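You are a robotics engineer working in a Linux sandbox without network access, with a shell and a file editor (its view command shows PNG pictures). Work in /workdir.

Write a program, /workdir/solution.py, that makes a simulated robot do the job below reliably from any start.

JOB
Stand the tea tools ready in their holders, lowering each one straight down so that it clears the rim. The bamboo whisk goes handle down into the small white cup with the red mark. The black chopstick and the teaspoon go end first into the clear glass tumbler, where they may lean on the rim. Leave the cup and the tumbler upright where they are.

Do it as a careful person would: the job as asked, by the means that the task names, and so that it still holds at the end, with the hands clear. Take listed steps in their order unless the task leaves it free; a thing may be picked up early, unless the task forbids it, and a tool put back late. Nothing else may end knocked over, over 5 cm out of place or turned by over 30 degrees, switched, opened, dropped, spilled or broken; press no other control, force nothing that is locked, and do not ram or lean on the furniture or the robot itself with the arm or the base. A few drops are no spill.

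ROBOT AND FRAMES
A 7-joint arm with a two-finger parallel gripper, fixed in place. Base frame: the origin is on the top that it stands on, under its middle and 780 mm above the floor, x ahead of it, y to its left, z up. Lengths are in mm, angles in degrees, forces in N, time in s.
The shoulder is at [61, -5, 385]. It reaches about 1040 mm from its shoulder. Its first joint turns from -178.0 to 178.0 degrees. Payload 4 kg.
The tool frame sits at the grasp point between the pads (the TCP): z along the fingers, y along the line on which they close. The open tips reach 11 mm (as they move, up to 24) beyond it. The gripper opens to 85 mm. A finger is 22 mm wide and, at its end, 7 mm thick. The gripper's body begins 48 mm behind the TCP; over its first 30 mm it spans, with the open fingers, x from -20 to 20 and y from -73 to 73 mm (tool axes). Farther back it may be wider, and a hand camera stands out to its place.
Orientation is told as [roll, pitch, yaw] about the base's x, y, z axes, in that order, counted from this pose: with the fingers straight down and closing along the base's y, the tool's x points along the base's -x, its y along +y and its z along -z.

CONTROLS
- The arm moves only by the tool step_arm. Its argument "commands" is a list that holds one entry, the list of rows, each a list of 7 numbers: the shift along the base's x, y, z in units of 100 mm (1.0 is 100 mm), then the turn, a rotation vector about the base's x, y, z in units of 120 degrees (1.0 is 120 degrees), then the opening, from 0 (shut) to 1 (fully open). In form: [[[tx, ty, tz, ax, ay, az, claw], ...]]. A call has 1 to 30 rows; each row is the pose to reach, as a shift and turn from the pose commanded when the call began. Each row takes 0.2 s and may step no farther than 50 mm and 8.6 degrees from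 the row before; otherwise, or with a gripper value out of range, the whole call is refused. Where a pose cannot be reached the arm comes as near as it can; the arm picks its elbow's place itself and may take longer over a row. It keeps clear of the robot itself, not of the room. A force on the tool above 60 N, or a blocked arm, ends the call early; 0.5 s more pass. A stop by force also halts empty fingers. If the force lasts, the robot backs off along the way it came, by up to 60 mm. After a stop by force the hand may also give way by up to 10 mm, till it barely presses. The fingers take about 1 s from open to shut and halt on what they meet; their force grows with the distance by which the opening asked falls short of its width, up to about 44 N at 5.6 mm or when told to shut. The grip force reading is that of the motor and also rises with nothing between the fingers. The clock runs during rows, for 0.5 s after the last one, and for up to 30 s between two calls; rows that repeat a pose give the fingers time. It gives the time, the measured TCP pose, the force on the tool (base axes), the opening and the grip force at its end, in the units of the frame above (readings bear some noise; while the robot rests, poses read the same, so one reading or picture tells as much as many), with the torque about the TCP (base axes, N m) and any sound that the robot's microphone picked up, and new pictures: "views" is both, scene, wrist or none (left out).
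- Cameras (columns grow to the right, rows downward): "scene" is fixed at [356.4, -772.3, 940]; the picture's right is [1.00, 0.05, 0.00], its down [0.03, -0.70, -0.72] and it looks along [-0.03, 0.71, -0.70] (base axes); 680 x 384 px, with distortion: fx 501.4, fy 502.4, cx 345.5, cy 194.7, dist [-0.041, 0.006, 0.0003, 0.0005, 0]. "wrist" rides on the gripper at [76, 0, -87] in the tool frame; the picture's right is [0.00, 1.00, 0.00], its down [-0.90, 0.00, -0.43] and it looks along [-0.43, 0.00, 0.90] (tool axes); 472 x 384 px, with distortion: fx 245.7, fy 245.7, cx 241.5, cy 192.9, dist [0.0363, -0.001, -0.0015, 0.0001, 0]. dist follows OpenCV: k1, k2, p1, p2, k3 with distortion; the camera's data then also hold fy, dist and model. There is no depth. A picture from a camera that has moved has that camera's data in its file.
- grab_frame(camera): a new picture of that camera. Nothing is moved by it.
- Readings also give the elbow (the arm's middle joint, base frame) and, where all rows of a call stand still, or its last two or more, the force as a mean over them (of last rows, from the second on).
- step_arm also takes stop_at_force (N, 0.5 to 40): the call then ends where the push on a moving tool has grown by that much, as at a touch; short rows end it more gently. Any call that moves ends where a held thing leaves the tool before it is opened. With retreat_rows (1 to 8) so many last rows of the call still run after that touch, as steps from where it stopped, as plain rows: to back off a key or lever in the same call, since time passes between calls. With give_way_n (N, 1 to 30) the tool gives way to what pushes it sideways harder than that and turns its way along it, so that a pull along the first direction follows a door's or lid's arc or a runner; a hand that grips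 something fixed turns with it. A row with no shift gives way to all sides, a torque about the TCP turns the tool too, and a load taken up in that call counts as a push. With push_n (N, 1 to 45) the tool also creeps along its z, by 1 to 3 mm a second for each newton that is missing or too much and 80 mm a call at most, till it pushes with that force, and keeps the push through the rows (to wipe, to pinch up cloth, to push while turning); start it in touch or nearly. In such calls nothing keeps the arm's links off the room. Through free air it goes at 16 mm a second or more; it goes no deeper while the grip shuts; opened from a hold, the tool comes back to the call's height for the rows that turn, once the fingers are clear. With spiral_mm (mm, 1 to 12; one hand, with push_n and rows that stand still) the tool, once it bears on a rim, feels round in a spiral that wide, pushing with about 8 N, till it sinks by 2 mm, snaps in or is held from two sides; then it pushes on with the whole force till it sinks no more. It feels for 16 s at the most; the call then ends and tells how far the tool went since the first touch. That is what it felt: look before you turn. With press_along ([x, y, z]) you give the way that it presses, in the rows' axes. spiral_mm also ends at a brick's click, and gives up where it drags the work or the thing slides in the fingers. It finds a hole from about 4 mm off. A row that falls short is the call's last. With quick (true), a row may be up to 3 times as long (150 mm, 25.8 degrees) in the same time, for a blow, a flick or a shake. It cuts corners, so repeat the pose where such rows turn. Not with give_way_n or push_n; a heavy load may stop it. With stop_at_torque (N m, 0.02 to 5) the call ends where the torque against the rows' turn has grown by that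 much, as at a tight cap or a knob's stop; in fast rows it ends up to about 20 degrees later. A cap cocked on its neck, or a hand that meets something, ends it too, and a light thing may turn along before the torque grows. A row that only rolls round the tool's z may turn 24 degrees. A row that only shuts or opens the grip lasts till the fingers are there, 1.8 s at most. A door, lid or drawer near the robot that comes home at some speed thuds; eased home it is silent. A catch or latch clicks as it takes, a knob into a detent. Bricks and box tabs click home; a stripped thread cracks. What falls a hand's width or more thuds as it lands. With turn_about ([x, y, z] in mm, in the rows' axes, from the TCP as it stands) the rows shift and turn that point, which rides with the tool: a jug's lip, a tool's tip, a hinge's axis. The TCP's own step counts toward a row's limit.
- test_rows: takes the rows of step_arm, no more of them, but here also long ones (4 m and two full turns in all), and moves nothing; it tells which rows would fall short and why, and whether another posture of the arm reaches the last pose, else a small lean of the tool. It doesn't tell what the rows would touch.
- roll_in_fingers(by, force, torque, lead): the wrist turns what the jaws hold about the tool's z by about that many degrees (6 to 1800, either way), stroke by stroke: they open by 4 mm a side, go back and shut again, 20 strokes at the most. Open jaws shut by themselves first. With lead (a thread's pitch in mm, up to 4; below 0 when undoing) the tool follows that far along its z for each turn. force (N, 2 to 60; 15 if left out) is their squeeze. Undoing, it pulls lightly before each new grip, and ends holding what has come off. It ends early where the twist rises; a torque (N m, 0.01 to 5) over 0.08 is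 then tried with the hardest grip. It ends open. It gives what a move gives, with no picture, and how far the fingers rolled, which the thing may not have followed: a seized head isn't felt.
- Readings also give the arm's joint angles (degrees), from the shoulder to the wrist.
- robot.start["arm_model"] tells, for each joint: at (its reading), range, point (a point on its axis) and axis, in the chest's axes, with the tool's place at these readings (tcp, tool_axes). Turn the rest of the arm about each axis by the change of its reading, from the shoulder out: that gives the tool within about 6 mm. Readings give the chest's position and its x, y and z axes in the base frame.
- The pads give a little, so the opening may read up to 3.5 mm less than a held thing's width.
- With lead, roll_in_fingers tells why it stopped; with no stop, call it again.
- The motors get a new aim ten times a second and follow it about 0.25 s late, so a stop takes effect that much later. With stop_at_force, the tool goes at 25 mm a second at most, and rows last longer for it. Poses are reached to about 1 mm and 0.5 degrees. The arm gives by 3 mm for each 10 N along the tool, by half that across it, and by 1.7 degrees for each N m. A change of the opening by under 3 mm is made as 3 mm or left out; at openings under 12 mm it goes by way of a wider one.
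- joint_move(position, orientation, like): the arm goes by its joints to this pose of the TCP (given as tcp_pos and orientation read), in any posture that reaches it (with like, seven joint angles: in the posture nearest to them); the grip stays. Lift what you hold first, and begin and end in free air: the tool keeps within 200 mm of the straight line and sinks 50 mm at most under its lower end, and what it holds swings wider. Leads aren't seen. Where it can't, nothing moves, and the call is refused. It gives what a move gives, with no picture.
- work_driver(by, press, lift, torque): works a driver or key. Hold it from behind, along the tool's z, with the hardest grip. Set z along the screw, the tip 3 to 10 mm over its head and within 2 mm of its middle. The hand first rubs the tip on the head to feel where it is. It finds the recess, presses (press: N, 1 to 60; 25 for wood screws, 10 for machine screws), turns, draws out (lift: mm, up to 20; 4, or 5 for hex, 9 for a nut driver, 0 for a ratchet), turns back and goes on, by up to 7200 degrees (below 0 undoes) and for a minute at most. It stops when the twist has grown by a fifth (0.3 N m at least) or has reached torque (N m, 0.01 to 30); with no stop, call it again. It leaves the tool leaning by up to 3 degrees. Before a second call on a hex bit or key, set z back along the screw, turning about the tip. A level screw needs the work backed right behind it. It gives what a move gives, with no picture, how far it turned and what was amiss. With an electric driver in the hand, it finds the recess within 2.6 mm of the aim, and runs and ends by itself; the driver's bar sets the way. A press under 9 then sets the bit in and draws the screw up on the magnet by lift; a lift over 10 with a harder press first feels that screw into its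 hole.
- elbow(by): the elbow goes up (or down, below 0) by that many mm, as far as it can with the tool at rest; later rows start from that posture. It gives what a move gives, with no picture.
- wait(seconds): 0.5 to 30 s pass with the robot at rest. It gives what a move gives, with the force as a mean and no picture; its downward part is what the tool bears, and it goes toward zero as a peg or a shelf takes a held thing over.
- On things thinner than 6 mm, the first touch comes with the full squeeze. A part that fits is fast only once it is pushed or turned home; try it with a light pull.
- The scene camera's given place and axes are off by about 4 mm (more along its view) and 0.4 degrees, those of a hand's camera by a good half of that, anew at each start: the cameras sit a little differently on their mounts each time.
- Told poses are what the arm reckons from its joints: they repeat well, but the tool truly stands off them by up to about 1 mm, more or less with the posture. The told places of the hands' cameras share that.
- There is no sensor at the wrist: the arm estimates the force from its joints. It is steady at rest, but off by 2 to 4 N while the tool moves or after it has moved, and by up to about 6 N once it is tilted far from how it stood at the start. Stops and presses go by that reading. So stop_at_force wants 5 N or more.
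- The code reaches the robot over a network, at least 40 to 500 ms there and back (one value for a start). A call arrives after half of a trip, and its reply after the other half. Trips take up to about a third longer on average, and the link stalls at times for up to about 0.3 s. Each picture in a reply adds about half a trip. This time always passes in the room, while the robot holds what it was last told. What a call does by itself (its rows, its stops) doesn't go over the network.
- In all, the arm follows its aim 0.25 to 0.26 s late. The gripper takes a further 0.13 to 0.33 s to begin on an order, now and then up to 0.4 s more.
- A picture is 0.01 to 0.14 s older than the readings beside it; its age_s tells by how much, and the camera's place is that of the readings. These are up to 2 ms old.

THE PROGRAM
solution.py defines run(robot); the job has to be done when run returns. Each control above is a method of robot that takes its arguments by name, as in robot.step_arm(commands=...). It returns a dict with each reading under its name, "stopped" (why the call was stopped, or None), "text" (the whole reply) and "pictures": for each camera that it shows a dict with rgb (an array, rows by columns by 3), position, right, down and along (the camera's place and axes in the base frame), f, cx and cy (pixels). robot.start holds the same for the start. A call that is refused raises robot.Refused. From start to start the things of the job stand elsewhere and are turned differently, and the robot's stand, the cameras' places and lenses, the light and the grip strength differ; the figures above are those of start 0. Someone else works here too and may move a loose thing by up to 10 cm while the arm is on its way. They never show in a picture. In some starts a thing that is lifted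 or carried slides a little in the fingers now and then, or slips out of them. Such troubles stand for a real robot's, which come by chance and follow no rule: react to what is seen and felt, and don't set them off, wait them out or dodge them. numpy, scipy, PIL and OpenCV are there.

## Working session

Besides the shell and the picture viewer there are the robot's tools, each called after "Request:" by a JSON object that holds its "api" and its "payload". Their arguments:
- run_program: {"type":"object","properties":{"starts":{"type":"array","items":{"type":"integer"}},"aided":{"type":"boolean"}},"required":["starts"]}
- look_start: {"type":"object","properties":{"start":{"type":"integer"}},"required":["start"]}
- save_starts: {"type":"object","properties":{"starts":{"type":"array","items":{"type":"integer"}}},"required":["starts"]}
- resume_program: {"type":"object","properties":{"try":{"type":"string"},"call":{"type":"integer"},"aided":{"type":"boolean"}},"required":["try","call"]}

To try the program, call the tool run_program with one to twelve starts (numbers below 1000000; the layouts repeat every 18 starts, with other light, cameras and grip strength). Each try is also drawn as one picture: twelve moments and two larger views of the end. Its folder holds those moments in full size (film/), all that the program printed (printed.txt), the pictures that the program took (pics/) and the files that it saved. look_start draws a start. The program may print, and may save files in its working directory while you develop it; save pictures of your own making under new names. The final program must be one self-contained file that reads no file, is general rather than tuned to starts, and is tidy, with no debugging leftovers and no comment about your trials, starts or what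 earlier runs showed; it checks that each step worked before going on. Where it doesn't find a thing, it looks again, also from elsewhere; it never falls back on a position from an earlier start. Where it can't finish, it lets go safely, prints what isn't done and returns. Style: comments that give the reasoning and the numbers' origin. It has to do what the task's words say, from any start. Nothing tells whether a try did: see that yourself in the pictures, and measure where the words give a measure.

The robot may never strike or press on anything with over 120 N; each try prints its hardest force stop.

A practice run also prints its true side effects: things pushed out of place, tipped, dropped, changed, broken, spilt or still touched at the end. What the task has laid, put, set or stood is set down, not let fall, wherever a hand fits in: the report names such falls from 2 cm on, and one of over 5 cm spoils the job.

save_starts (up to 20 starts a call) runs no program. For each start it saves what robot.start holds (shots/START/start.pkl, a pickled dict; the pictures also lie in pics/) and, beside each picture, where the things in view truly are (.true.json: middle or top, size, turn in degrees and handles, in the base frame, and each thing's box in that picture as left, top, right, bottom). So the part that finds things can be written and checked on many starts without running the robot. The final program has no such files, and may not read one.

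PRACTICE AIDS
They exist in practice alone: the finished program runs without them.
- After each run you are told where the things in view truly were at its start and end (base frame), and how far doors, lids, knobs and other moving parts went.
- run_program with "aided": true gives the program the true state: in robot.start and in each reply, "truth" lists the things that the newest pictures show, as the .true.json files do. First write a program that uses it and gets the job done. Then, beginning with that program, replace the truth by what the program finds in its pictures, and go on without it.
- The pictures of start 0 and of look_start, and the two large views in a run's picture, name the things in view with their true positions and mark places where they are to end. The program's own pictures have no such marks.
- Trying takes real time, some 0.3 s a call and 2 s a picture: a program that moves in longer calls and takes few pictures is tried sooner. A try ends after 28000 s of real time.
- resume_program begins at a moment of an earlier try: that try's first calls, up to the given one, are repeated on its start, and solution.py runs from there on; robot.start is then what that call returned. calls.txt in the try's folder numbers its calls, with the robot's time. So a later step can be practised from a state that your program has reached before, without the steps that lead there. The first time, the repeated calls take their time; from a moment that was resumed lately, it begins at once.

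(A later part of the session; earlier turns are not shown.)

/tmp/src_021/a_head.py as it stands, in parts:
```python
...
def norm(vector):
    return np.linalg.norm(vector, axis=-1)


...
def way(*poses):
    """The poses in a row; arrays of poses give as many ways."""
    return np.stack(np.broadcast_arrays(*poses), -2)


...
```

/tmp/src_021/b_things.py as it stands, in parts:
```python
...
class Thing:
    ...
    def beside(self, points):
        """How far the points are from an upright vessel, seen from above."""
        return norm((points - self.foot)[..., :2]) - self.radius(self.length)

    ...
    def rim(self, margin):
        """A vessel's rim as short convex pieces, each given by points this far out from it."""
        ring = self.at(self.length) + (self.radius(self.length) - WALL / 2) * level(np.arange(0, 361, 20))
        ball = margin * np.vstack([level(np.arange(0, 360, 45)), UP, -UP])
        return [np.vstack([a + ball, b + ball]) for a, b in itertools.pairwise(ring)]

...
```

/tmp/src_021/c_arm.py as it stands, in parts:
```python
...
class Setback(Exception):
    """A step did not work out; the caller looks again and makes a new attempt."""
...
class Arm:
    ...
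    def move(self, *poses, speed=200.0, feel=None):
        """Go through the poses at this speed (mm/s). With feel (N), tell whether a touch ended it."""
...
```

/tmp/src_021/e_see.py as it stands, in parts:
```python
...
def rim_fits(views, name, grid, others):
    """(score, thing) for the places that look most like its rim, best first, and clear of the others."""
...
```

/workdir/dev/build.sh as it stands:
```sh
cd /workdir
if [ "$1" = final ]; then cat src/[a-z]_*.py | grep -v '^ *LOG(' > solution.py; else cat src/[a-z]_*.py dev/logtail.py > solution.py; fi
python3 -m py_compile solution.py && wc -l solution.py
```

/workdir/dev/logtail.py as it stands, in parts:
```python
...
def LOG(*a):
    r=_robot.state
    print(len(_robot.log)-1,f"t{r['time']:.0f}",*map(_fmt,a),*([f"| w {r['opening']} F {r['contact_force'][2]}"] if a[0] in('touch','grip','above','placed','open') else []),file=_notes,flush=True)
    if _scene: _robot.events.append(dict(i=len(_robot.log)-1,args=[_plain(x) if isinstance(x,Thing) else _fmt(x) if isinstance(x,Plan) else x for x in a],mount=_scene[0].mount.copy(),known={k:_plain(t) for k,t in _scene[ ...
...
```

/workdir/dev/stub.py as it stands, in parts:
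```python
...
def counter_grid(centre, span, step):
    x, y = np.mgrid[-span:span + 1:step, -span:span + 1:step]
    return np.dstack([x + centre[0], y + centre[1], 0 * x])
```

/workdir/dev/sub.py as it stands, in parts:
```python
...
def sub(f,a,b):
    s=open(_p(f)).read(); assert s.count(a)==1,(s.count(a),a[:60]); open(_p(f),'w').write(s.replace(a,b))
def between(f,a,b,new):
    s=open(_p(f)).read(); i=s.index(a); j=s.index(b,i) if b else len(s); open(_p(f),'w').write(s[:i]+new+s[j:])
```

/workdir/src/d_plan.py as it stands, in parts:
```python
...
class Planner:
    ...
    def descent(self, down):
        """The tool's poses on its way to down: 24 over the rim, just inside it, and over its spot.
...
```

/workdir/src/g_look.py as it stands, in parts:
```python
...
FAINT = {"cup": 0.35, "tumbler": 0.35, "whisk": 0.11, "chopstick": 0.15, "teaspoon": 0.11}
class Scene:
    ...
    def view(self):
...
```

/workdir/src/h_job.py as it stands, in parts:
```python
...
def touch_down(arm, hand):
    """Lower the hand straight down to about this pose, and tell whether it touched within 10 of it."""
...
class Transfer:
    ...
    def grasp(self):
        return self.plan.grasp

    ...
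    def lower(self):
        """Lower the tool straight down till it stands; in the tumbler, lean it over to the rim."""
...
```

```bash
cd /workdir && cat dev/shoves.py; cd dev; python3 shoves.py 2>&1 | tail -40; cd ..; grep -l "nothing to set\|floor i" runs/0{17,18,19,20,21,22,25,26,31}_*/notes.txt
```

```text
import glob,re,numpy as np
for f in sorted(glob.glob('/workdir/runs/*/notes.txt')):
    first={}; done=set()
    for l in open(f):
        for n,x,y,z,t,h in re.findall(r'<(\w+) (-?\d+),(-?\d+),(-?\d+) t(\d+) h(-?\d+)>',l):
            if ' held ' in l: continue
            p=np.array([int(x),int(y)])
            if n not in first: first[n]=(p,h); continue
            if ' look ' in l and n not in done and np.linalg.norm(p-first[n][0])>12:
                print(f.split('/')[3].replace('_start','_'),n,first[n][0],'->',p,round(np.linalg.norm(p-first[n][0])),'t',t,'h',first[n][1],h); done.add(n)
            if ' look ' in l and n in('whisk','chops','teasp'): cur=n
        if ' grip ' in l: done.add(cur)
010_54 chops [375   6] -> [421  24] 49 t 90 h -135 -136
010_56 tumbl [ 374 -126] -> [ 392 -126] 18 t 0 h -180 -180
010_56 teasp [373   5] -> [459 -29] 92 t 90 h -137 170
010_59 teasp [375 -27] -> [ 426 -113] 100 t 90 h -137 -44
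015_46 whisk [503  70] -> [474  44] 39 t 180 h -180 -180
016_103 chops [421  35] -> [471  -1] 62 t 90 h -45 -45
017_104 whisk [500  79] -> [492 119] 41 t 180 h -180 -180
017_106 whisk [504  98] -> [526  91] 23 t 79 h -180 157
017_110 whisk [514  68] -> [398  65] 116 t 79 h -180 -163
018_113 whisk [475  95] -> [437  47] 61 t 180 h -180 -180
018_115 whisk [527 107] -> [566  98] 40 t 79 h -180 168
020_130 chops [ 134 -212] -> [ 120 -240] 31 t 90 h 78 78
020_134 whisk [498 102] -> [435  10] 112 t 79 h -180 -109
020_138 whisk [519  37] -> [529   4] 34 t 79 h -180 104
022_650003 whisk [478  96] -> [444  77] 39 t 79 h -180 44
026_183 whisk [497  46] -> [518  53] 22 t 79 h -180 -113
026_193 whisk [675 216] -> [552 201] 124 t 79 h -180 -120
026_200 whisk [513  66] -> [538  -6] 76 t 180 h -180 -180
026_208 whisk [504  69] -> [463 -37] 114 t 79 h -180 -100
031_223 chops [376   9] -> [472  18] 96 t 90 h -135 -139
runs/017_start105/notes.txt
runs/017_start111/notes.txt
runs/026_start208/notes.txt
runs/031_start217/notes.txtgrep: runs/021_*/notes.txt: No such file or directory
```

```bash
cd /workdir && cat src/e_see.py
```

```text
# ---------------------------------------------------------------- pictures

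DARK, FOREIGN, BAMBOO, HATCHED = range(4)  # the order of a view's cues


def blur(image, sigma):
    return cv2.GaussianBlur(np.float32(image), (0, 0), sigma)


def ramp(value, low, high):
    return np.clip((value - low) / (high - low), 0, 1)


class View:
    """A picture, which tells what it shows at any point in space."""

    def __init__(self, picture):
        self.picture = picture
        self.eye = np.array(picture["position"], float)
        self.axes = np.array([picture[key] for key in ("right", "down", "along")], float).T
        self.rgb = np.float32(picture["rgb"])
        self.open = np.ones(self.rgb.shape[:2], np.float32)

    def without(self, bodies):
        """The same view with these convex bodies blanked out; each is given by points on it."""
        view = copy.copy(self)
        view.open = self.open.copy()
        for body in bodies:
            cv2.fillConvexPoly(view.open, cv2.convexHull(np.int32(self.pixels(body).round())), 0)
        return view

    def remount(self, error):
        """Allow for a camera that sits off its told place by this shift and turn, in its own axes."""
        self.eye = self.eye + self.axes @ error[:3]
        self.axes = self.axes @ Rotation.from_rotvec(error[3:], degrees=True).as_matrix()

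    def pixels(self, points):
        x, y, z = np.moveaxis(np.float32(points - self.eye) @ np.float32(self.axes), -1, 0)
        x, y = (np.clip(side / np.maximum(z, 1), -1.5, 1.5) for side in (x, y))
        k1, k2, p1, p2, k3 = map(float, self.picture["dist"])
        r2 = x * x + y * y
        scale = 1 + r2 * (k1 + r2 * (k2 + r2 * k3)) + 2 * (p1 * y + p2 * x)
        return np.stack([(x * scale + p2 * r2) * self.picture["f"] + self.picture["cx"],
                         (y * scale + p1 * r2) * self.picture["fy"] + self.picture["cy"]], -1, dtype=np.float32)

    def sample(self, image, points):
        """The image at the points, and how well they are seen: not blanked out, and not too far."""
        pixels = self.pixels(points)
        seen = cv2.remap(self.open, pixels, None, cv2.INTER_LINEAR)
        pixel_size = norm(points - self.eye) / self.picture["f"]
        values = cv2.remap(image, pixels, None, cv2.INTER_LINEAR, borderMode=cv2.BORDER_REPLICATE)
        return values, seen * ramp(pixel_size, 2.9, 1.5)

    @cached_property
    def tints(self):
        """Green against red and blue against green, which shadows leave alone.

        They are about (0, 0) on the counter's wood, (0.2, 0.1) on bamboo and (0.45, 0.5) on grey or white.
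        """
        red, green, blue = np.moveaxis(np.log(blur(self.rgb, 0.8) + 6), -1, 0)
        wood = (red - blue > 0.8) & (red - green > 0.3) & (self.rgb[..., 0] > 90)
        return [tint - (np.median(tint[wood]) if wood.mean() > 0.02 else usual)
                for tint, usual in ((green - red, -0.46), (blue - green, -0.68))]

    @property
    def hue(self):
        return self.tints[0]

    @cached_property
    def edges(self):
        """The way across edges as (cos, sin) of twice its angle, which leaves out its sign; faint ones are short."""
        down, right = np.gradient(blur(np.log(self.rgb + 25), 0.6), axis=(0, 1))
        edges = ((right + 1j * down) ** 2).sum(-1)
        return blur(np.dstack([edges.real, edges.imag]), 1) / (blur(abs(edges), 1.5) + 0.02 ** 2)[..., None]

    @cached_property
    def cues(self):
        """Maps from 0 to 1 of what is: narrow and dark, narrow and not wood, bamboo, finely hatched."""
        size = int(42 * self.picture["f"] / max(self.eye[2], 100)) | 1  # wider than the spoon's bowl
        window = np.ones((size, size), np.uint8)
        light = self.rgb[..., :2].mean(-1)
        dark = cv2.morphologyEx(np.log(blur(self.rgb[..., 0], 0.7) + 10), cv2.MORPH_BLACKHAT, window)
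        foreign = self.hue - cv2.morphologyEx(blur(self.hue, 2), cv2.MORPH_OPEN, window)
        grain = blur(abs(light - cv2.medianBlur(light, 5)), 0.8)
        noise = np.median(grain)
        return np.float32(np.dstack([
            ramp(dark, 0.1, 0.9), ramp(foreign, 0.08, 0.35),
            ramp(self.hue, 0, 0.2) * ramp(self.hue, 0.55, 0.4) * ramp(self.tints[1], 0.38, 0.27),
            blur(ramp(grain, 1.6 * noise, 3 * noise + 0.02 * light + 0.3), 1)]))


def counter_grid(centre, span, step):
    """Points on the counter, up to span from the centre in x (rows) and y (columns)."""
    x, y = np.mgrid[-span:span + 1:step, -span:span + 1:step]
    return np.dstack([x + centre[0], y + centre[1], 0 * x])


def spacing(grid):
    return grid[1, 0, 0] - grid[0, 0, 0]


def averaged(samples):
    """The mean of (values, weights) over views. It is pulled toward 0 where they see little."""
    total, weight = 0, 0.25
    for values, seen in samples:
        total, weight = total + values * seen, weight + seen
    return total / weight


def mount_error(views, grid):
    """The shift and turn of the hand camera at which the views agree best on marks in the wood."""
    def flattened(view):
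        light, seen = view.sample(np.log(view.rgb[..., 1] + 10), grid)
        wood = blur((abs(view.sample(view.hue, grid)[0]) < 0.15) & (seen > 0.15), 5) > 0.8
        return view, np.uint8(128 + 127 * np.tanh(8 * (blur(light, 0.8) - blur(light, 4)))), wood

    def effect(view, points):
        """How the points seem to move on the counter with each of the error's six numbers."""
        sight = (points - view.eye)[:, None]
        moves = np.concatenate([view.axes.T + 0 * sight, np.cross(np.radians(view.axes.T), sight)], 1)
        return (moves - sight * moves[..., 2:] / sight[..., 2:])[..., :2]

    effects, misses = [np.zeros((6, 2))], [np.zeros(2)]
    for (one, flat, wood), (other, other_flat, other_wood) in itertools.combinations(map(flattened, views), 2):
        marks = cv2.goodFeaturesToTrack(flat, 40, 0.01, 8, mask=np.uint8(wood & other_wood), blockSize=7)
        if marks is not None:
            found, good, _ = cv2.calcOpticalFlowPyrLK(flat, other_flat, marks, None, winSize=(17, 17), maxLevel=1)
            columns, rows = marks[good > 0].astype(int).T
            effects.extend(effect(one, grid[rows, columns]) - effect(other, grid[rows, columns]))
            misses.extend((found - marks)[good > 0][:, ::-1] * spacing(grid))
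    effects, misses, error = np.array(effects), np.array(misses), np.zeros(6)
    prior = np.diag(10 / np.repeat([2.5, 0.25], 3) ** 2)  # the error's told size, with the weight of 10 marks
    for tolerance in np.geomspace(8, 0.8, 15):  # glints and shadows wander, and drop out as this narrows
        trust = 1 / (1 + (norm(error @ effects - misses) / tolerance) ** 2) ** 2
        error = np.linalg.solve(np.einsum("n,nik,njk", trust, effects, effects) + prior,
                                np.einsum("n,nik,nk", trust, effects, misses))
    return error


# ---------------------------------------------------------------- finding round things

def rim_scores(views, name, grid):
    """For each grid point, the share of a rim about it that the views show as an edge.

    The views are laid on the plane at the rim's height, where they agree on the rim alone. An
    edge's direction is kept as a complex number of twice its angle, so that its sign is left out.
    """
    (height, radius), step = OUTLINES[name][-1], spacing(grid)
    field, weight = 0, 0
    for view in views:
        rgb, seen = view.sample(blur(view.rgb, 0.4 * step), grid + height * UP)
        dx, dy = np.gradient(blur(np.log(rgb + 25), 0.6), axis=(0, 1))
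        edges = ((dx + 1j * dy) ** 2).sum(-1)
        field = field + seen * edges / (blur(abs(edges), 1.5) + (0.03 * step) ** 2)
        weight = weight + seen
    offsets = counter_grid((0, 0), step * int(1.2 * radius / step), step) @ [1, 1j, 0]
    ring = np.exp(-((abs(offsets) - radius + 1) / (1 + radius / 40)) ** 2)
    turned = ring * np.exp(2j * np.angle(offsets))
    pairs = (field.real, turned.real), (field.imag, turned.imag), (weight, ring)
    real, imaginary, weight = (cv2.filter2D(np.float32(image), -1, kernel / ring.sum(), borderType=cv2.BORDER_CONSTANT)
                               for image, kernel in pairs)
    return (real + imaginary) / (weight + 0.4)


def rim_fits(views, name, grid, others):
    """(score, thing) for the places that look most like its rim, best first, and clear of the others."""
    scores, radius = rim_scores(views, name, grid), OUTLINES[name][-1][1]
    smooth = blur(scores, 2 / spacing(grid))  # a rim has two edges, which gives the score a flat top
    for other in others:
        smooth[other.beside(grid) < 0.6 * radius] = 0
    while True:
        best = np.unravel_index(smooth.argmax(), smooth.shape)
        yield scores[best], Thing(name, grid[best], UP)
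        smooth[norm(grid - grid[best]) < 1.8 * radius] = 0


# ---------------------------------------------------------------- finding the tools

# How much each of a view's cues tells of a tool.
LOOKS = {"whisk": (0.3, 0, 0.3, 0.4), "chopstick": (0.75, 0.25, 0, 0), "teaspoon": (0.45, 0.35, 0, 0.2)}


def signs(views, name, points):
    """How much the views show of the tool's cues at the points."""
    return averaged(view.sample(view.cues @ np.float32(LOOKS[name]), points) for view in views)


def stick_scores(views, name, feet, directions, margin):
    """How well a stick stands out from what is on both sides of it, and ends where it should."""
    model = Thing(name, 0 * UP, UP)
    along = np.arange(-26, model.length + 30, 4)
    radius, within = model.radius(along), (along > 0) & (along < model.length)
    inner = np.clip(radius - margin, 0, 7)  # the edge of a spoon's bowl may mirror the wood
    centres = feet[:, None] + along[:, None] * directions[:, None]
    samples = []
    for view in views:
        side, image = unit(np.cross(directions[:, None], centres - view.eye)), view.cues @ np.float32(LOOKS[name])
        (left, right, far_left, far_right), seen = zip(*(
            view.sample(image, centres + side * sign * out[:, None])
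            for out in (inner, radius + margin) for sign in (1, -1)))
        samples.append((np.minimum(left - far_left, right - far_right), np.min(seen, 0)))
    # Thick parts count more, which tells a chopstick's ends apart.
    weight = np.minimum(radius, 6) * np.minimum(sum(seen for _, seen in samples) + 0.15, 1)
    contrast = averaged(samples) * weight * np.where(within, 1, -1)

    def mean(part):
        return contrast @ part / (weight @ (part & within))

    # The stem of either stick can pass for a part of the other, so the score is halved unless both ends show.
    if name == "teaspoon":
        bowl, handle = mean(along < 46), mean(along > 46)
        return (bowl + handle) / 4 + np.minimum(bowl, handle) / 2
    whole, tip, top = mean(np.isfinite(along)), mean(along < 100), mean(along > 130)
    return whole / 2 + np.min([whole / 2, tip, top], 0)


@cache
def whisk_skin():
    """Rings of points on the whisk (z along its axis from the foot), their normals, and the way that lines run there.

    Lines run round the whisk at its foot, and along it everywhere else.
    """
    model = Thing("whisk", 0 * UP, UP)
    rings = np.r_[np.linspace(0, BAND, 6, endpoint=False), np.linspace(BAND, model.length, 8)]
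    along, outward = np.repeat(rings, 16)[:, None], level(np.arange(16 * len(rings)) * 360 / 15.5)
    lengthwise = unit(4 * UP + outward * (model.radius(along + 2) - model.radius(along - 2)))
    around = np.cross(UP, outward)
    return outward * model.radius(along) + along * UP, np.cross(around, lengthwise), np.where(along, lengthwise, around)


class WhiskMatch:
    """Measures of how well a view shows the whisk at each of many places. Each comes with its weight."""

    def __init__(self, view, feet, directions, margin):
        along, frames = whisk_skin()[0][:, 2], frame(directions)
        points, normals, self.lines = (vectors @ frames for vectors in whisk_skin())
        self.view, self.feet, self.directions = view, feet[:, None], directions[:, None]
        self.points = self.feet + points
        self.handle, self.crown, self.tines = along < BAND, along > BAND, (along > BAND) & (along < along.max())
        sight = unit(view.eye - self.points)
        facing = dot(sight, normals)
        self.band = (along == BAND) * ramp(facing, -0.6, 0)
        # The outline is where the skin is seen edge on, and where just one of an end face and the side is seen.
        end = np.sign(dot(sight, self.directions)) * ((along == along.max()) * 1.0 - (along == 0))
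        self.outline = np.where(end, ramp(facing * end, 0.1, -0.1), np.exp(-(facing / 0.25) ** 2))
        inside, seen = view.sample(view.cues, self.points - margin * normals)
        outside, seen_too = view.sample(view.cues, self.points + margin * normals)
        self.steps, self.seen = inside - outside, seen * seen_too

    def mean(self, values, where):
        weights = where * self.seen
        return dot(values, weights) / (weights.sum(1) + 1e-6), weights.sum(1) / (where.sum(-1) + 0.5)

    def crown_contrast(self):
        return self.mean(self.steps[..., BAMBOO] + self.steps[..., HATCHED], self.crown * self.outline)

    def handle_contrast(self):
        return self.mean(self.steps[..., BAMBOO], self.handle * self.outline)

    def blackness(self):
        return self.mean(self.view.sample(self.view.cues, self.points + 3 * self.directions)[0][..., DARK], self.band)

    def core(self):
        """Bamboo all along the axis: the handle, and the tuft within the crown. A soft camera shows that too."""
        cues, seen = self.view.sample(self.view.cues, self.feet + np.r_[3:45:9, 72:100:7][:, None] * self.directions)
        return np.mean(cues[..., BAMBOO] * (1 - cues[..., DARK] / 2), 1), seen.mean(1)

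    def alignment(self, where):
        """From -1 where the picture's edges cross the whisk's lines to 1 where they run with them."""
        run = (self.view.pixels(self.points + self.lines) - self.view.pixels(self.points)) @ [1, 1j]
        edges = self.view.sample(self.view.edges, self.points)[0] @ [1, 1j]
        return self.mean(-(edges * np.exp(-2j * np.angle(run))).real, where)


def whisk_scores(views, feet, directions, margin):
    """How well a bamboo handle and a crown of tines show, in outline and within, with a black band between.

    A soft camera shows no single tines, so their direction only tips the scales.
    """
    matches = (WhiskMatch(view, feet, directions, margin) for view in views)
    measures = ([match.crown_contrast(), match.handle_contrast(), match.core(), match.blackness(),
                 match.alignment(match.tines)] for match in matches)
    crown, handle, core, band, tines = averaged(np.swapaxes(measure, 0, 1) for measure in measures)
    return 1.5 * (crown + handle) * core * band * np.exp(1.5 * tines)


def fit_scores(views, name, feet, directions, margin=2.5):
    """From 0 to 1 for each place of a tool; the views are probed this far on both sides of its outline."""
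    if name == "whisk":
        return whisk_scores(views, feet, directions, margin)
    return stick_scores(views, name, feet, directions, margin)


def best_place(name, places, judge, count):
    """(score, tool) by a random search that narrows down; places makes (feet, directions) of rows of six numbers."""
    random, best = np.random.default_rng(0), np.zeros((1, 6))
    for size in 4.5 * 0.73 ** np.arange(9):
        tries = np.vstack([best, np.resize(best, (count, 6)) + random.normal(0, size, (count, 6))])
        feet, directions = places(tries)
        scores = judge(feet, directions)
        best = tries[np.argsort(-scores)[:count // 20]]
    return scores.max(), Thing(name, feet[scores.argmax()], directions[scores.argmax()])


def refined(views, tool, free=False, leash=np.inf):
    """(score, tool) at the best fit nearby; the score fades to nothing over the length of the leash.

    The tool's lower end stays at its height; if it is free, the other need not.
    """
    def places(tries):
        directions = Rotation.from_rotvec(tries[:, 3:] * (1 if free else UP) * 2 / tool.length).apply(tool.axis)
        shifts = tries[:, :3] + tries[:, 2:3] * tool.axis * tool.length / 60  # a long thing is least sure along itself
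        shifts[:, 2] = (abs(directions[:, 2]) - abs(tool.axis[2])) * tool.length / 2
        return tool.middle + shifts - directions * tool.length / 2, directions

    def judge(feet, directions):
        strayed = np.maximum(norm(feet - tool.foot), norm(feet + tool.length * directions - tool.at(tool.length)))
        return fit_scores(views, tool.name, feet, directions) * np.maximum(1 - strayed / leash, 0)

    return best_place(tool.name, places, judge, 40)


def whisk_in_hand(view, whisk, hand):
    """The whisk as it sits between the pads now. It may have turned any way about its crown.

    From so near the single tines show, and the way that they run tells how it is turned. The black
    band counts least, as the tines hide much of it. Of two fits alike, the smaller slide is likelier.
    """
    def places(tries):
        directions = Rotation.from_rotvec(1.8 * tries[:, 3:], degrees=True).apply(whisk.axis)
        return whisk.at(CROWN) + tries[:, :3] * [0.8, 0.3, 0.8] @ axes(hand).T - CROWN * directions, directions

    def judge(feet, directions):
        match = WhiskMatch(view, feet, directions, 2)
        measures = np.array([match.crown_contrast(), match.blackness(),
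                             match.alignment(match.tines), match.alignment(match.handle * match.outline)])
        slide = norm(feet + CROWN * directions - whisk.at(CROWN))
        return (0.25, 0.15, 0.35, 0.3) @ measures[:, 0] - (slide / 60) ** 2 - norm(directions - whisk.axis) / 4

    return best_place("whisk", places, judge, 400)[1]


def resting_ways(name):
    """The ways for a tool to rest on the counter with its middle over the origin, in groups."""
    if name == "whisk":
        return [[Thing(name, 0 * UP, UP)], [Thing(name, 108 * UP, -UP)],
                [lying_whisk(0 * UP, heading) for heading in range(0, 360, 15)]]
    half = OUTLINES[name][-1][0] / 2
    lies = [(RESTING[name], 0)] + [(2, 0.12)] * (name == "teaspoon")  # on its face, a spoon sticks its handle up
    return [[Thing(name, height * UP - half * level(heading), unit(level(heading) + slope * UP))
             for heading in np.arange(0, 360, 250 / half)] for height, slope in lies]


def places_on_counter(views, name, grid, allowed):
    """Groups of (feet, directions) to try: each way to rest, about the points that show the tool's cues."""
    for group in resting_ways(name):
        shown = signs(views, name, grid + group[0].middle) * allowed
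        # A crest either way keeps a line's whole length, but only the middle of a blot.
        shown *= (shown == ndimage.maximum_filter(shown, (1, 5))) | (shown == ndimage.maximum_filter(shown, (5, 1)))
        spots = grid.reshape(-1, 3)[np.argsort(-shown, axis=None)[:500]]
        feet, directions = np.array([(tool.foot, tool.axis) for tool in group]).swapaxes(0, 1)
        yield (spots[:, None] + feet).reshape(-1, 3), np.tile(directions, (len(spots), 1))


def places_in_holder(name, holder):
    """(feet, directions) to try: from the holder's floor through its mouth, and for a stick either way up."""
    def rings(height, shares):
        reach = holder.radius(height) - WALL - OUTLINES[name][0][1]
        return np.vstack([holder.at(height) + share * reach * level(np.arange(0, 360, 300 / (share * reach + 0.5)))
                          for share in shares])

    mouths = rings(holder.length, (0, 0.4, 0.9) if name == "whisk" else (0.95,))  # a stick cannot stand free
    feet = rings(FLOORS[holder.name], (0, 0.4, 0.7, 1))
    feet, mouths = np.array(list(itertools.product(feet, mouths))).swapaxes(0, 1)
    directions = unit(mouths - feet)
    if name == "whisk":
        return feet, directions
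    return np.vstack([feet, feet + OUTLINES[name][-1][0] * directions]), np.vstack([directions, -directions])


def best_fits(views, name, feet, directions, vessels, free):
    """(score, tool) for the best few of these places that lie apart and in no vessel, each fitted closely."""
    cores = feet[:, None] + OUTLINES[name][-1][0] * np.linspace(0.05, 0.95, 12)[:, None] * directions[:, None]
    batches = np.array_split(cores, len(cores) // 20000 + 1)  # OpenCV's limit on rows
    promise = np.concatenate([signs(views, name, batch).mean(1) for batch in batches])
    for vessel in vessels:
        promise[(norm((cores - vessel.foot)[..., :2]) < vessel.radius(cores[..., 2]) - 4).any(1)] = -1
    keep = np.argsort(-promise)[:np.clip(np.sum(promise >= 0), 1, 1000)]
    feet, directions = feet[keep], directions[keep]
    scores = fit_scores(views, name, feet, directions, margin=4)
    for _ in range(4):
        best = scores.argmax()
        yield refined(views, Thing(name, feet[best], directions[best]), free)
        scores[(norm(feet - feet[best]) < 30) & (directions @ directions[best] > 0.95)] = -np.inf
```

```bash
cd /workdir && cat src/g_look.py
```

```text
# ---------------------------------------------------------------- looking around

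CAMERA = np.array([76.0, 0.0, -87.0])  # the hand camera's place in the hand's axes
# How many there are of each vessel, the largest first, as a small rim is easily seen within a large thing.
VESSELS = {"mixing bowl": 1, "cup stack": 1, "tea bowl": 2, "tumbler": 1, "dish": 2, "cup": 1}
# Scores that a chance fit hardly ever reaches, and scores that a true one hardly ever stays under.
SURE = {"cup": 0.55, "tumbler": 0.55, "whisk": 0.24, "chopstick": 0.3, "teaspoon": 0.2}
FAINT = {"cup": 0.35, "tumbler": 0.35, "whisk": 0.11, "chopstick": 0.15, "teaspoon": 0.11}


class Scene:
    """What is where, as far as the hand camera has shown."""

    def __init__(self, arm):
        self.arm = arm
        self.mount = np.zeros(6)
        self.grid = counter_grid((480, 0), 640, 2)  # all that the arm reaches ahead of it
        self.inland = np.zeros(self.grid.shape[:2])  # distance from the counter's edge
        self.sweep, self.obstacles, self.known = [], [], {}

    def things(self):
        return [*self.obstacles, *self.known.values()]

    def vessels(self, but=None):
        return [thing for thing in self.things() if thing.name in VESSELS and thing.name != but]

    def on_counter(self, points, margin=25):
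        cells = np.moveaxis((points - self.grid[0, 0])[..., :2], -1, 0) / spacing(self.grid)
        return ndimage.map_coordinates(self.inland, cells, order=0) > margin

    def off_work(self, points):
        """How far the points are from the line between the two holders."""
        one, other = (self.known[name].foot[:2] for name in FLOORS)
        offset, line = points[..., :2] - one, other - one
        return norm(offset - ramp(offset @ line, 0, line @ line)[..., None] * line)

    def hides(self, tool, eye):
        """Whether an obstacle stands between the eye and either end of the tool."""
        sights = np.linspace(tool.at([15, tool.length - 15]), eye, 40)
        return any(thing.distance(sights).min() == 0 for thing in self.obstacles)

    def free_spots(self, things, near):
        """Four spots near this point, and apart from each other, with room to lay the whisk down."""
        spots = counter_grid(near, 260, 20).reshape(-1, 3)
        room = np.min([thing.distance(spots + height * UP) for thing in things for height in (10, 50, 90)], 0)
        merits = room * self.on_counter(spots, 80) - norm(spots - near) / 10
        for _ in range(4):
            best = spots[merits.argmax()]
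            yield best
            merits[norm(spots - best) < 50] = -np.inf

    def view(self):
        tcp, tool = self.arm.measured
        fingers = hand_balls(round(self.arm.reading["opening"]))
        fingers = fingers[fingers[:, 2] > -80]
        view = View(self.arm.robot.grab_frame(camera="wrist")["pictures"]["wrist"])
        view.remount(self.mount)
        circle = level(np.arange(0, 360, 30)) @ view.axes.T
        return view.without(tcp + tool @ ball[:3] + (ball[3] + 3) * circle for ball in fingers)

    def view_from(self, poses):
        """A list with the view from the first of these poses that the arm gets to, if any."""
        for pose in poses:
            with suppress(Setback):
                self.arm.raise_elbow()
                self.arm.travel(pose)
                return [self.view()]
        return []

    def survey(self):
        """Sweep the counter, true up the camera, and note where all things most likely are.

        The way back is higher, to take in tall and far things, and the hand is turned about on it,
        which turns the camera's error about as well and so lays it open.
        """
        arm, self.sweep = self.arm, []
        side = 1 if arm.joints[6] > 0 else -1
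        for sense, radius, height, count in ((side, 440, 330, 7), (-side, 520, 420, 6)):
            for azimuth in sense * np.linspace(62, -62, count):
                place = (arm.kinematics.shoulder + radius * level(azimuth))[:2]
                self.sweep += self.view_from([np.r_[place, height, azimuth + 90 * sense, 0, 0]])
        if not self.sweep:
            raise Setback("the arm does not get to look around")
        error = mount_error(self.sweep, self.grid)
        self.mount += error
        for view in self.sweep:
            view.remount(error)

        self.obstacles = []
        for name, count in VESSELS.items():
            for score, thing in itertools.islice(rim_fits(self.sweep, name, self.grid, self.vessels()), count):
                if name in FLOORS:
                    self.known.setdefault(name, thing)
                elif score > 0.3:
                    self.obstacles.append(thing)
        self.map_counter()
        for name in HOLDERS:
            if name not in self.known:
                self.known[name] = self.fits(self.sweep, name, self.grid)[0][1]

    def map_counter(self):
        """The counter is what has the hue of wood and is well lit; wood below it is at most 0.4 as bright."""
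        light = averaged(view.sample(view.rgb[..., 0] * (view.hue < 0.2), self.grid) for view in self.sweep)
        counter = light > 0.4 * np.percentile(light, 95)
        for thing in self.vessels():
            counter |= thing.beside(self.grid) < 0
        counter = ndimage.binary_fill_holes(ndimage.binary_closing(counter, iterations=8))
        inside, outside = map(ndimage.distance_transform_edt, (counter, ~counter))
        self.inland = (inside - outside) * spacing(self.grid)

    def decoys(self, name):
        """The bodies to blank out when looking for a tool, as they hide it or could pass for a part of it."""
        yield from (thing.hull(1) for thing in self.obstacles)
        if name == "whisk":
            yield from self.known["cup"].rim(5)  # as large as the crown
        if name == "teaspoon":
            yield self.known["chopstick"].hull(1)  # as thin and dark as the handle

    def fits(self, views, name, grid):
        """(score, thing) for the places over this grid where the views may show it, best first."""
        if name in VESSELS:
            return list(itertools.islice(rim_fits(views, name, grid, self.vessels(but=name)), 4))
        allowed = np.all([self.on_counter(grid, -OUTLINES[name][-1][1]), self.off_work(grid) < 300,
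                          *[thing.beside(grid) > -10 for thing in self.vessels()]], 0)
        fits, holder = [], self.known[HOLDERS[name]]
        views = [view.without(self.decoys(name)) for view in views]
        # Within the glass the spoon mirrors the wood all round it, and cannot be made out.
        if name != "teaspoon" and holder.beside(grid[50:-50, 50:-50]).min() < 0:
            fits += best_fits(views, name, *places_in_holder(name, holder), [], free=True)
        for places in places_on_counter(views, name, grid, allowed):
            fits += best_fits(views, name, *places, self.vessels(), free=False)
        return sorted(fits, key=lambda fit: -fit[0])

    def viewpoints(self, target, eyes):
        """Poses to look at the target from, best first: in the open, and away from earlier eyes."""
        arm = self.arm
        around, out, turn, tilt = np.array(list(itertools.product(
            range(0, 360, 30), (110, 190), range(-80, 81, 40), (0, 25)))).T
        eye = target * [1, 1, 0] + out[:, None] * level(around) + 360 * UP
        poses = np.c_[eye, arm.outward(eye) + turn, tilt, 0 * tilt]
        poses = shifted(poses, -axes(poses) @ CAMERA)
        # The picture's middle, above the fingers, lies from 0 to 32 degrees back and 22 aside.
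        ahead, aside, depth = np.einsum("nij,ni->jn", axes(poses), target - eye)
        framed = (ahead < 0.02 * depth) & (ahead > -0.62 * depth) & (abs(aside) < 0.4 * depth)
        # Walls are not mapped, so the hand stays where the sweep goes or over the work itself.
        parts = carried(np.array([0 * UP, CAMERA, -WRIST * UP]), poses)
        framed &= np.all((norm(parts[..., :2]) < 580) | (self.off_work(parts) < 130), 1)
        poses, eye, out = poses[framed], eye[framed], out[framed]
        if not framed.any():
            return poses
        sights, blockers = np.linspace(target, eye, 30), [thing for thing in self.vessels() if thing.beside(target) > 0]
        clear = np.min([np.full(len(eye), FAR)] + [thing.distance(sights).min(0) for thing in blockers], 0)
        apart = np.min([np.full(len(eye), 180)] + [norm(eye - earlier) for earlier in eyes], 0)
        costs = (penalty(clear, 0, 45) + penalty(apart, 0, 180) + out / 40 + abs(poses - arm.pose)[:, 3:].sum(1) / 100
                 + penalty(arm.crossings(poses)[2], LEAST_ROOM, GOOD_ROOM))
        return poses[np.argsort(costs)[:np.isfinite(costs).sum()]]

    def look_for(self, guess):
        """(score, thing) for the best fit within 200 of the guess, in close views from three sides."""
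        for _ in range(2):  # a thing that shows off to one side gets a look of its own
            target, views = np.minimum(guess.middle, [np.inf, np.inf, 70]), []
            for _ in range(3):
                views += self.view_from(self.viewpoints(target, [view.eye for view in views])[:6])
            score, guess = self.fits(views, guess.name, counter_grid(target, 200, 2))[0] if views else (0, guess)
            LOG("look", guess.name, score, guess)
            if score < FAINT[guess.name] or norm((guess.middle - target)[:2]) < 70:
                break
        return score, guess

    def guesses(self, name):
        """Where to look for a thing: where it should be, and then wherever a new sweep suggests."""
        yield self.known[name]
        self.survey()
        for _, thing in self.fits(self.sweep, name, self.grid)[:4]:
            yield thing

    def locate(self, name):
        """Find the thing as it is now. A faint fit will do where it was expected, or if a search finds no better."""
        expected, finds = self.known[name], []
        for guess in self.guesses(name):
            score, found = self.look_for(guess)
            finds += [(score, found)] * int(score >= FAINT[name])
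            agrees = norm(found.middle - expected.middle) < 10 and found.axis @ expected.axis > 0.98
            if score >= (FAINT if agrees else SURE)[name]:
                break
            # A spoon that left the hand in the glass is still there if it lies nowhere near.
            if name == "teaspoon" and guess.stands_in(self.known["tumbler"]):
                return guess
        if not finds:
            raise Setback(f"the {name} is nowhere to be seen")
        self.known[name] = max(finds, key=lambda find: find[0])[1]
        return self.known[name]
```

```bash
cd /workdir && cat dev/logtail.py | head -70 && python3 - <<'E'
import sys; sys.path.insert(0,'dev')
from sub import *
sub('g_look.py','''    def view_from(self, poses):''','''    def shows(self, vessel):
        """Whether the camera, from where it is now, shows the vessel's rim where it should be."""
        score, seen = next(rim_fits([self.view()], vessel.name, counter_grid(vessel.foot, 100, 2), []))
        LOG("rim", score, seen.foot - vessel.foot)
        return score > 0.6 * FAINT[vessel.name] and norm(seen.foot - vessel.foot) < 10

    def view_from(self, poses):''')
E
cat dev/sub.py
```

```text
import pickle, time
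class Logger:
    def __init__(s,robot): s.robot=robot; s.start=robot.start; s.Refused=robot.Refused; s.log=[dict(robot.start,call='start',tag='start')]; s.tag='survey'; s.state=robot.start; s.events=[]
    def __getattr__(s,name):
        def f(**kw):
            r=getattr(s.robot,name)(**kw)
            if not isinstance(r,dict): return r
            if 'tcp_pos' in r: s.state=r
            if name=='test_rows': return r
            e={k:v for k,v in s.state.items() if k not in('pictures','truth')}; e.update(r); e.update(call=name,tag=s.tag,kw=kw)
            e['pictures']={c:{k:v for k,v in p.items() if k!='rgb'} for c,p in r.get('pictures',{}).items()}
            s.log.append(e)
            return r
        return f
    def save(s):
        s.log[0]['pictures']={c:{k:v for k,v in p.items() if k!='rgb'} for c,p in s.start['pictures'].items()}
        s.log[0]['events']=s.events
        pickle.dump(s.log,open('log.pkl','wb'))
def _fmt(a):
    if isinstance(a,Thing): return f"<{a.name[:5]} {a.middle[0]:.0f},{a.middle[1]:.0f},{a.middle[2]:.0f} t{np.degrees(np.arccos(np.clip(a.axis[2],-1,1))):.0f} h{bearing(-a.axis):.0f}>"
    if isinstance(a,Plan): g=a.grasp; return f"{"DRAG "*a.dragged}cost {a.cost:.1f} flip {int(g.thing.flipped)} along {g.along} hand {np.round(g.hand(a.route[0])[3:])} to {np.round(g.hand(a.down))} final {np.round(a.final[4:])}"
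    if isinstance(a,np.ndarray): return str(a.round(1))
    if isinstance(a,(float,np.floating)): return f"{a:.2f}"
    return str(a)
def _plain(t): return (t.name,t.foot,t.axis)
def LOG(*a):
    r=_robot.state
    print(len(_robot.log)-1,f"t{r['time']:.0f}",*map(_fmt,a),*([f"| w {r['opening']} F {r['contact_force'][2]}"] if a[0] in('touch','grip','above','placed','open') else []),file=_notes,flush=True)
    if _scene: _robot.events.append(dict(i=len(_robot.log)-1,args=[_plain(x) if isinstance(x,Thing) else _fmt(x) if isinstance(x,Plan) else x for x in a],mount=_scene[0].mount.copy(),known={k:_plain(t) for k,t in _scene[0].known.items()},obstacles=[_plain(t) for t in _scene[0].obstacles]))
_scene=[]; _survey=Scene.survey; _sb=Setback.__init__
def survey(self):
    _scene[:]=[self]; _robot.tag='survey'; _survey(self); _robot.tag=''
    LOG('survey',len(self.sweep),self.mount,*self.known.values(),[t.name[:3] for t in self.obstacles])
Scene.survey=survey
def sb(self,why): _sb(self,why); LOG('SETBACK',why[:60])
Setback.__init__=sb
_run=run
def run(robot):
    global _robot,_notes
    _robot=Logger(robot); _notes=open('notes.txt','w')
    try: _run(_robot)
    finally: _robot.save()
import os
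def _p(f): return '/workdir/src/'+os.path.basename(f)
def sub(f,a,b):
    s=open(_p(f)).read(); assert s.count(a)==1,(s.count(a),a[:60]); open(_p(f),'w').write(s.replace(a,b))
def between(f,a,b,new):
    s=open(_p(f)).read(); i=s.index(a); j=s.index(b,i) if b else len(s); open(_p(f),'w').write(s[:i]+new+s[j:])
```

```bash
cd /workdir && python3 - <<'E'
import sys; sys.path.insert(0,'dev')
from sub import *
between('h_job.py','''    def lower(self):''','''        if self.name != "whisk":
            height''','''    def lower(self):
        """Lower the tool straight down till it stands; in the tumbler, lean it over to the rim."""
        arm, plan, hand, holder = self.arm, self.plan, self.grasp.hand, self.planner.holder
        if arm.move(*hand(way(*self.planner.descent(plan.down)[1:])), speed=25, feel=6):
            raise Setback("it does not clear the rim")
        # A tool that gives way in the fingers, or has slid up in them, is not felt to touch. Deep in
        # its holder it can do no worse than lean, but a look has to show that the glass is still there.
        if not touch_down(arm, hand(plan.down)):
            if holder.beside(plan.down[:3]) > 0 or (holder.name == "tumbler" and not self.scene.shows(holder)):
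                raise Setback("there is nothing to set it on")
        LOG("shows", self.name != "whisk" and self.scene.shows(holder))
''')
E
sh dev/build.sh
```

```text
1686 solution.py
```

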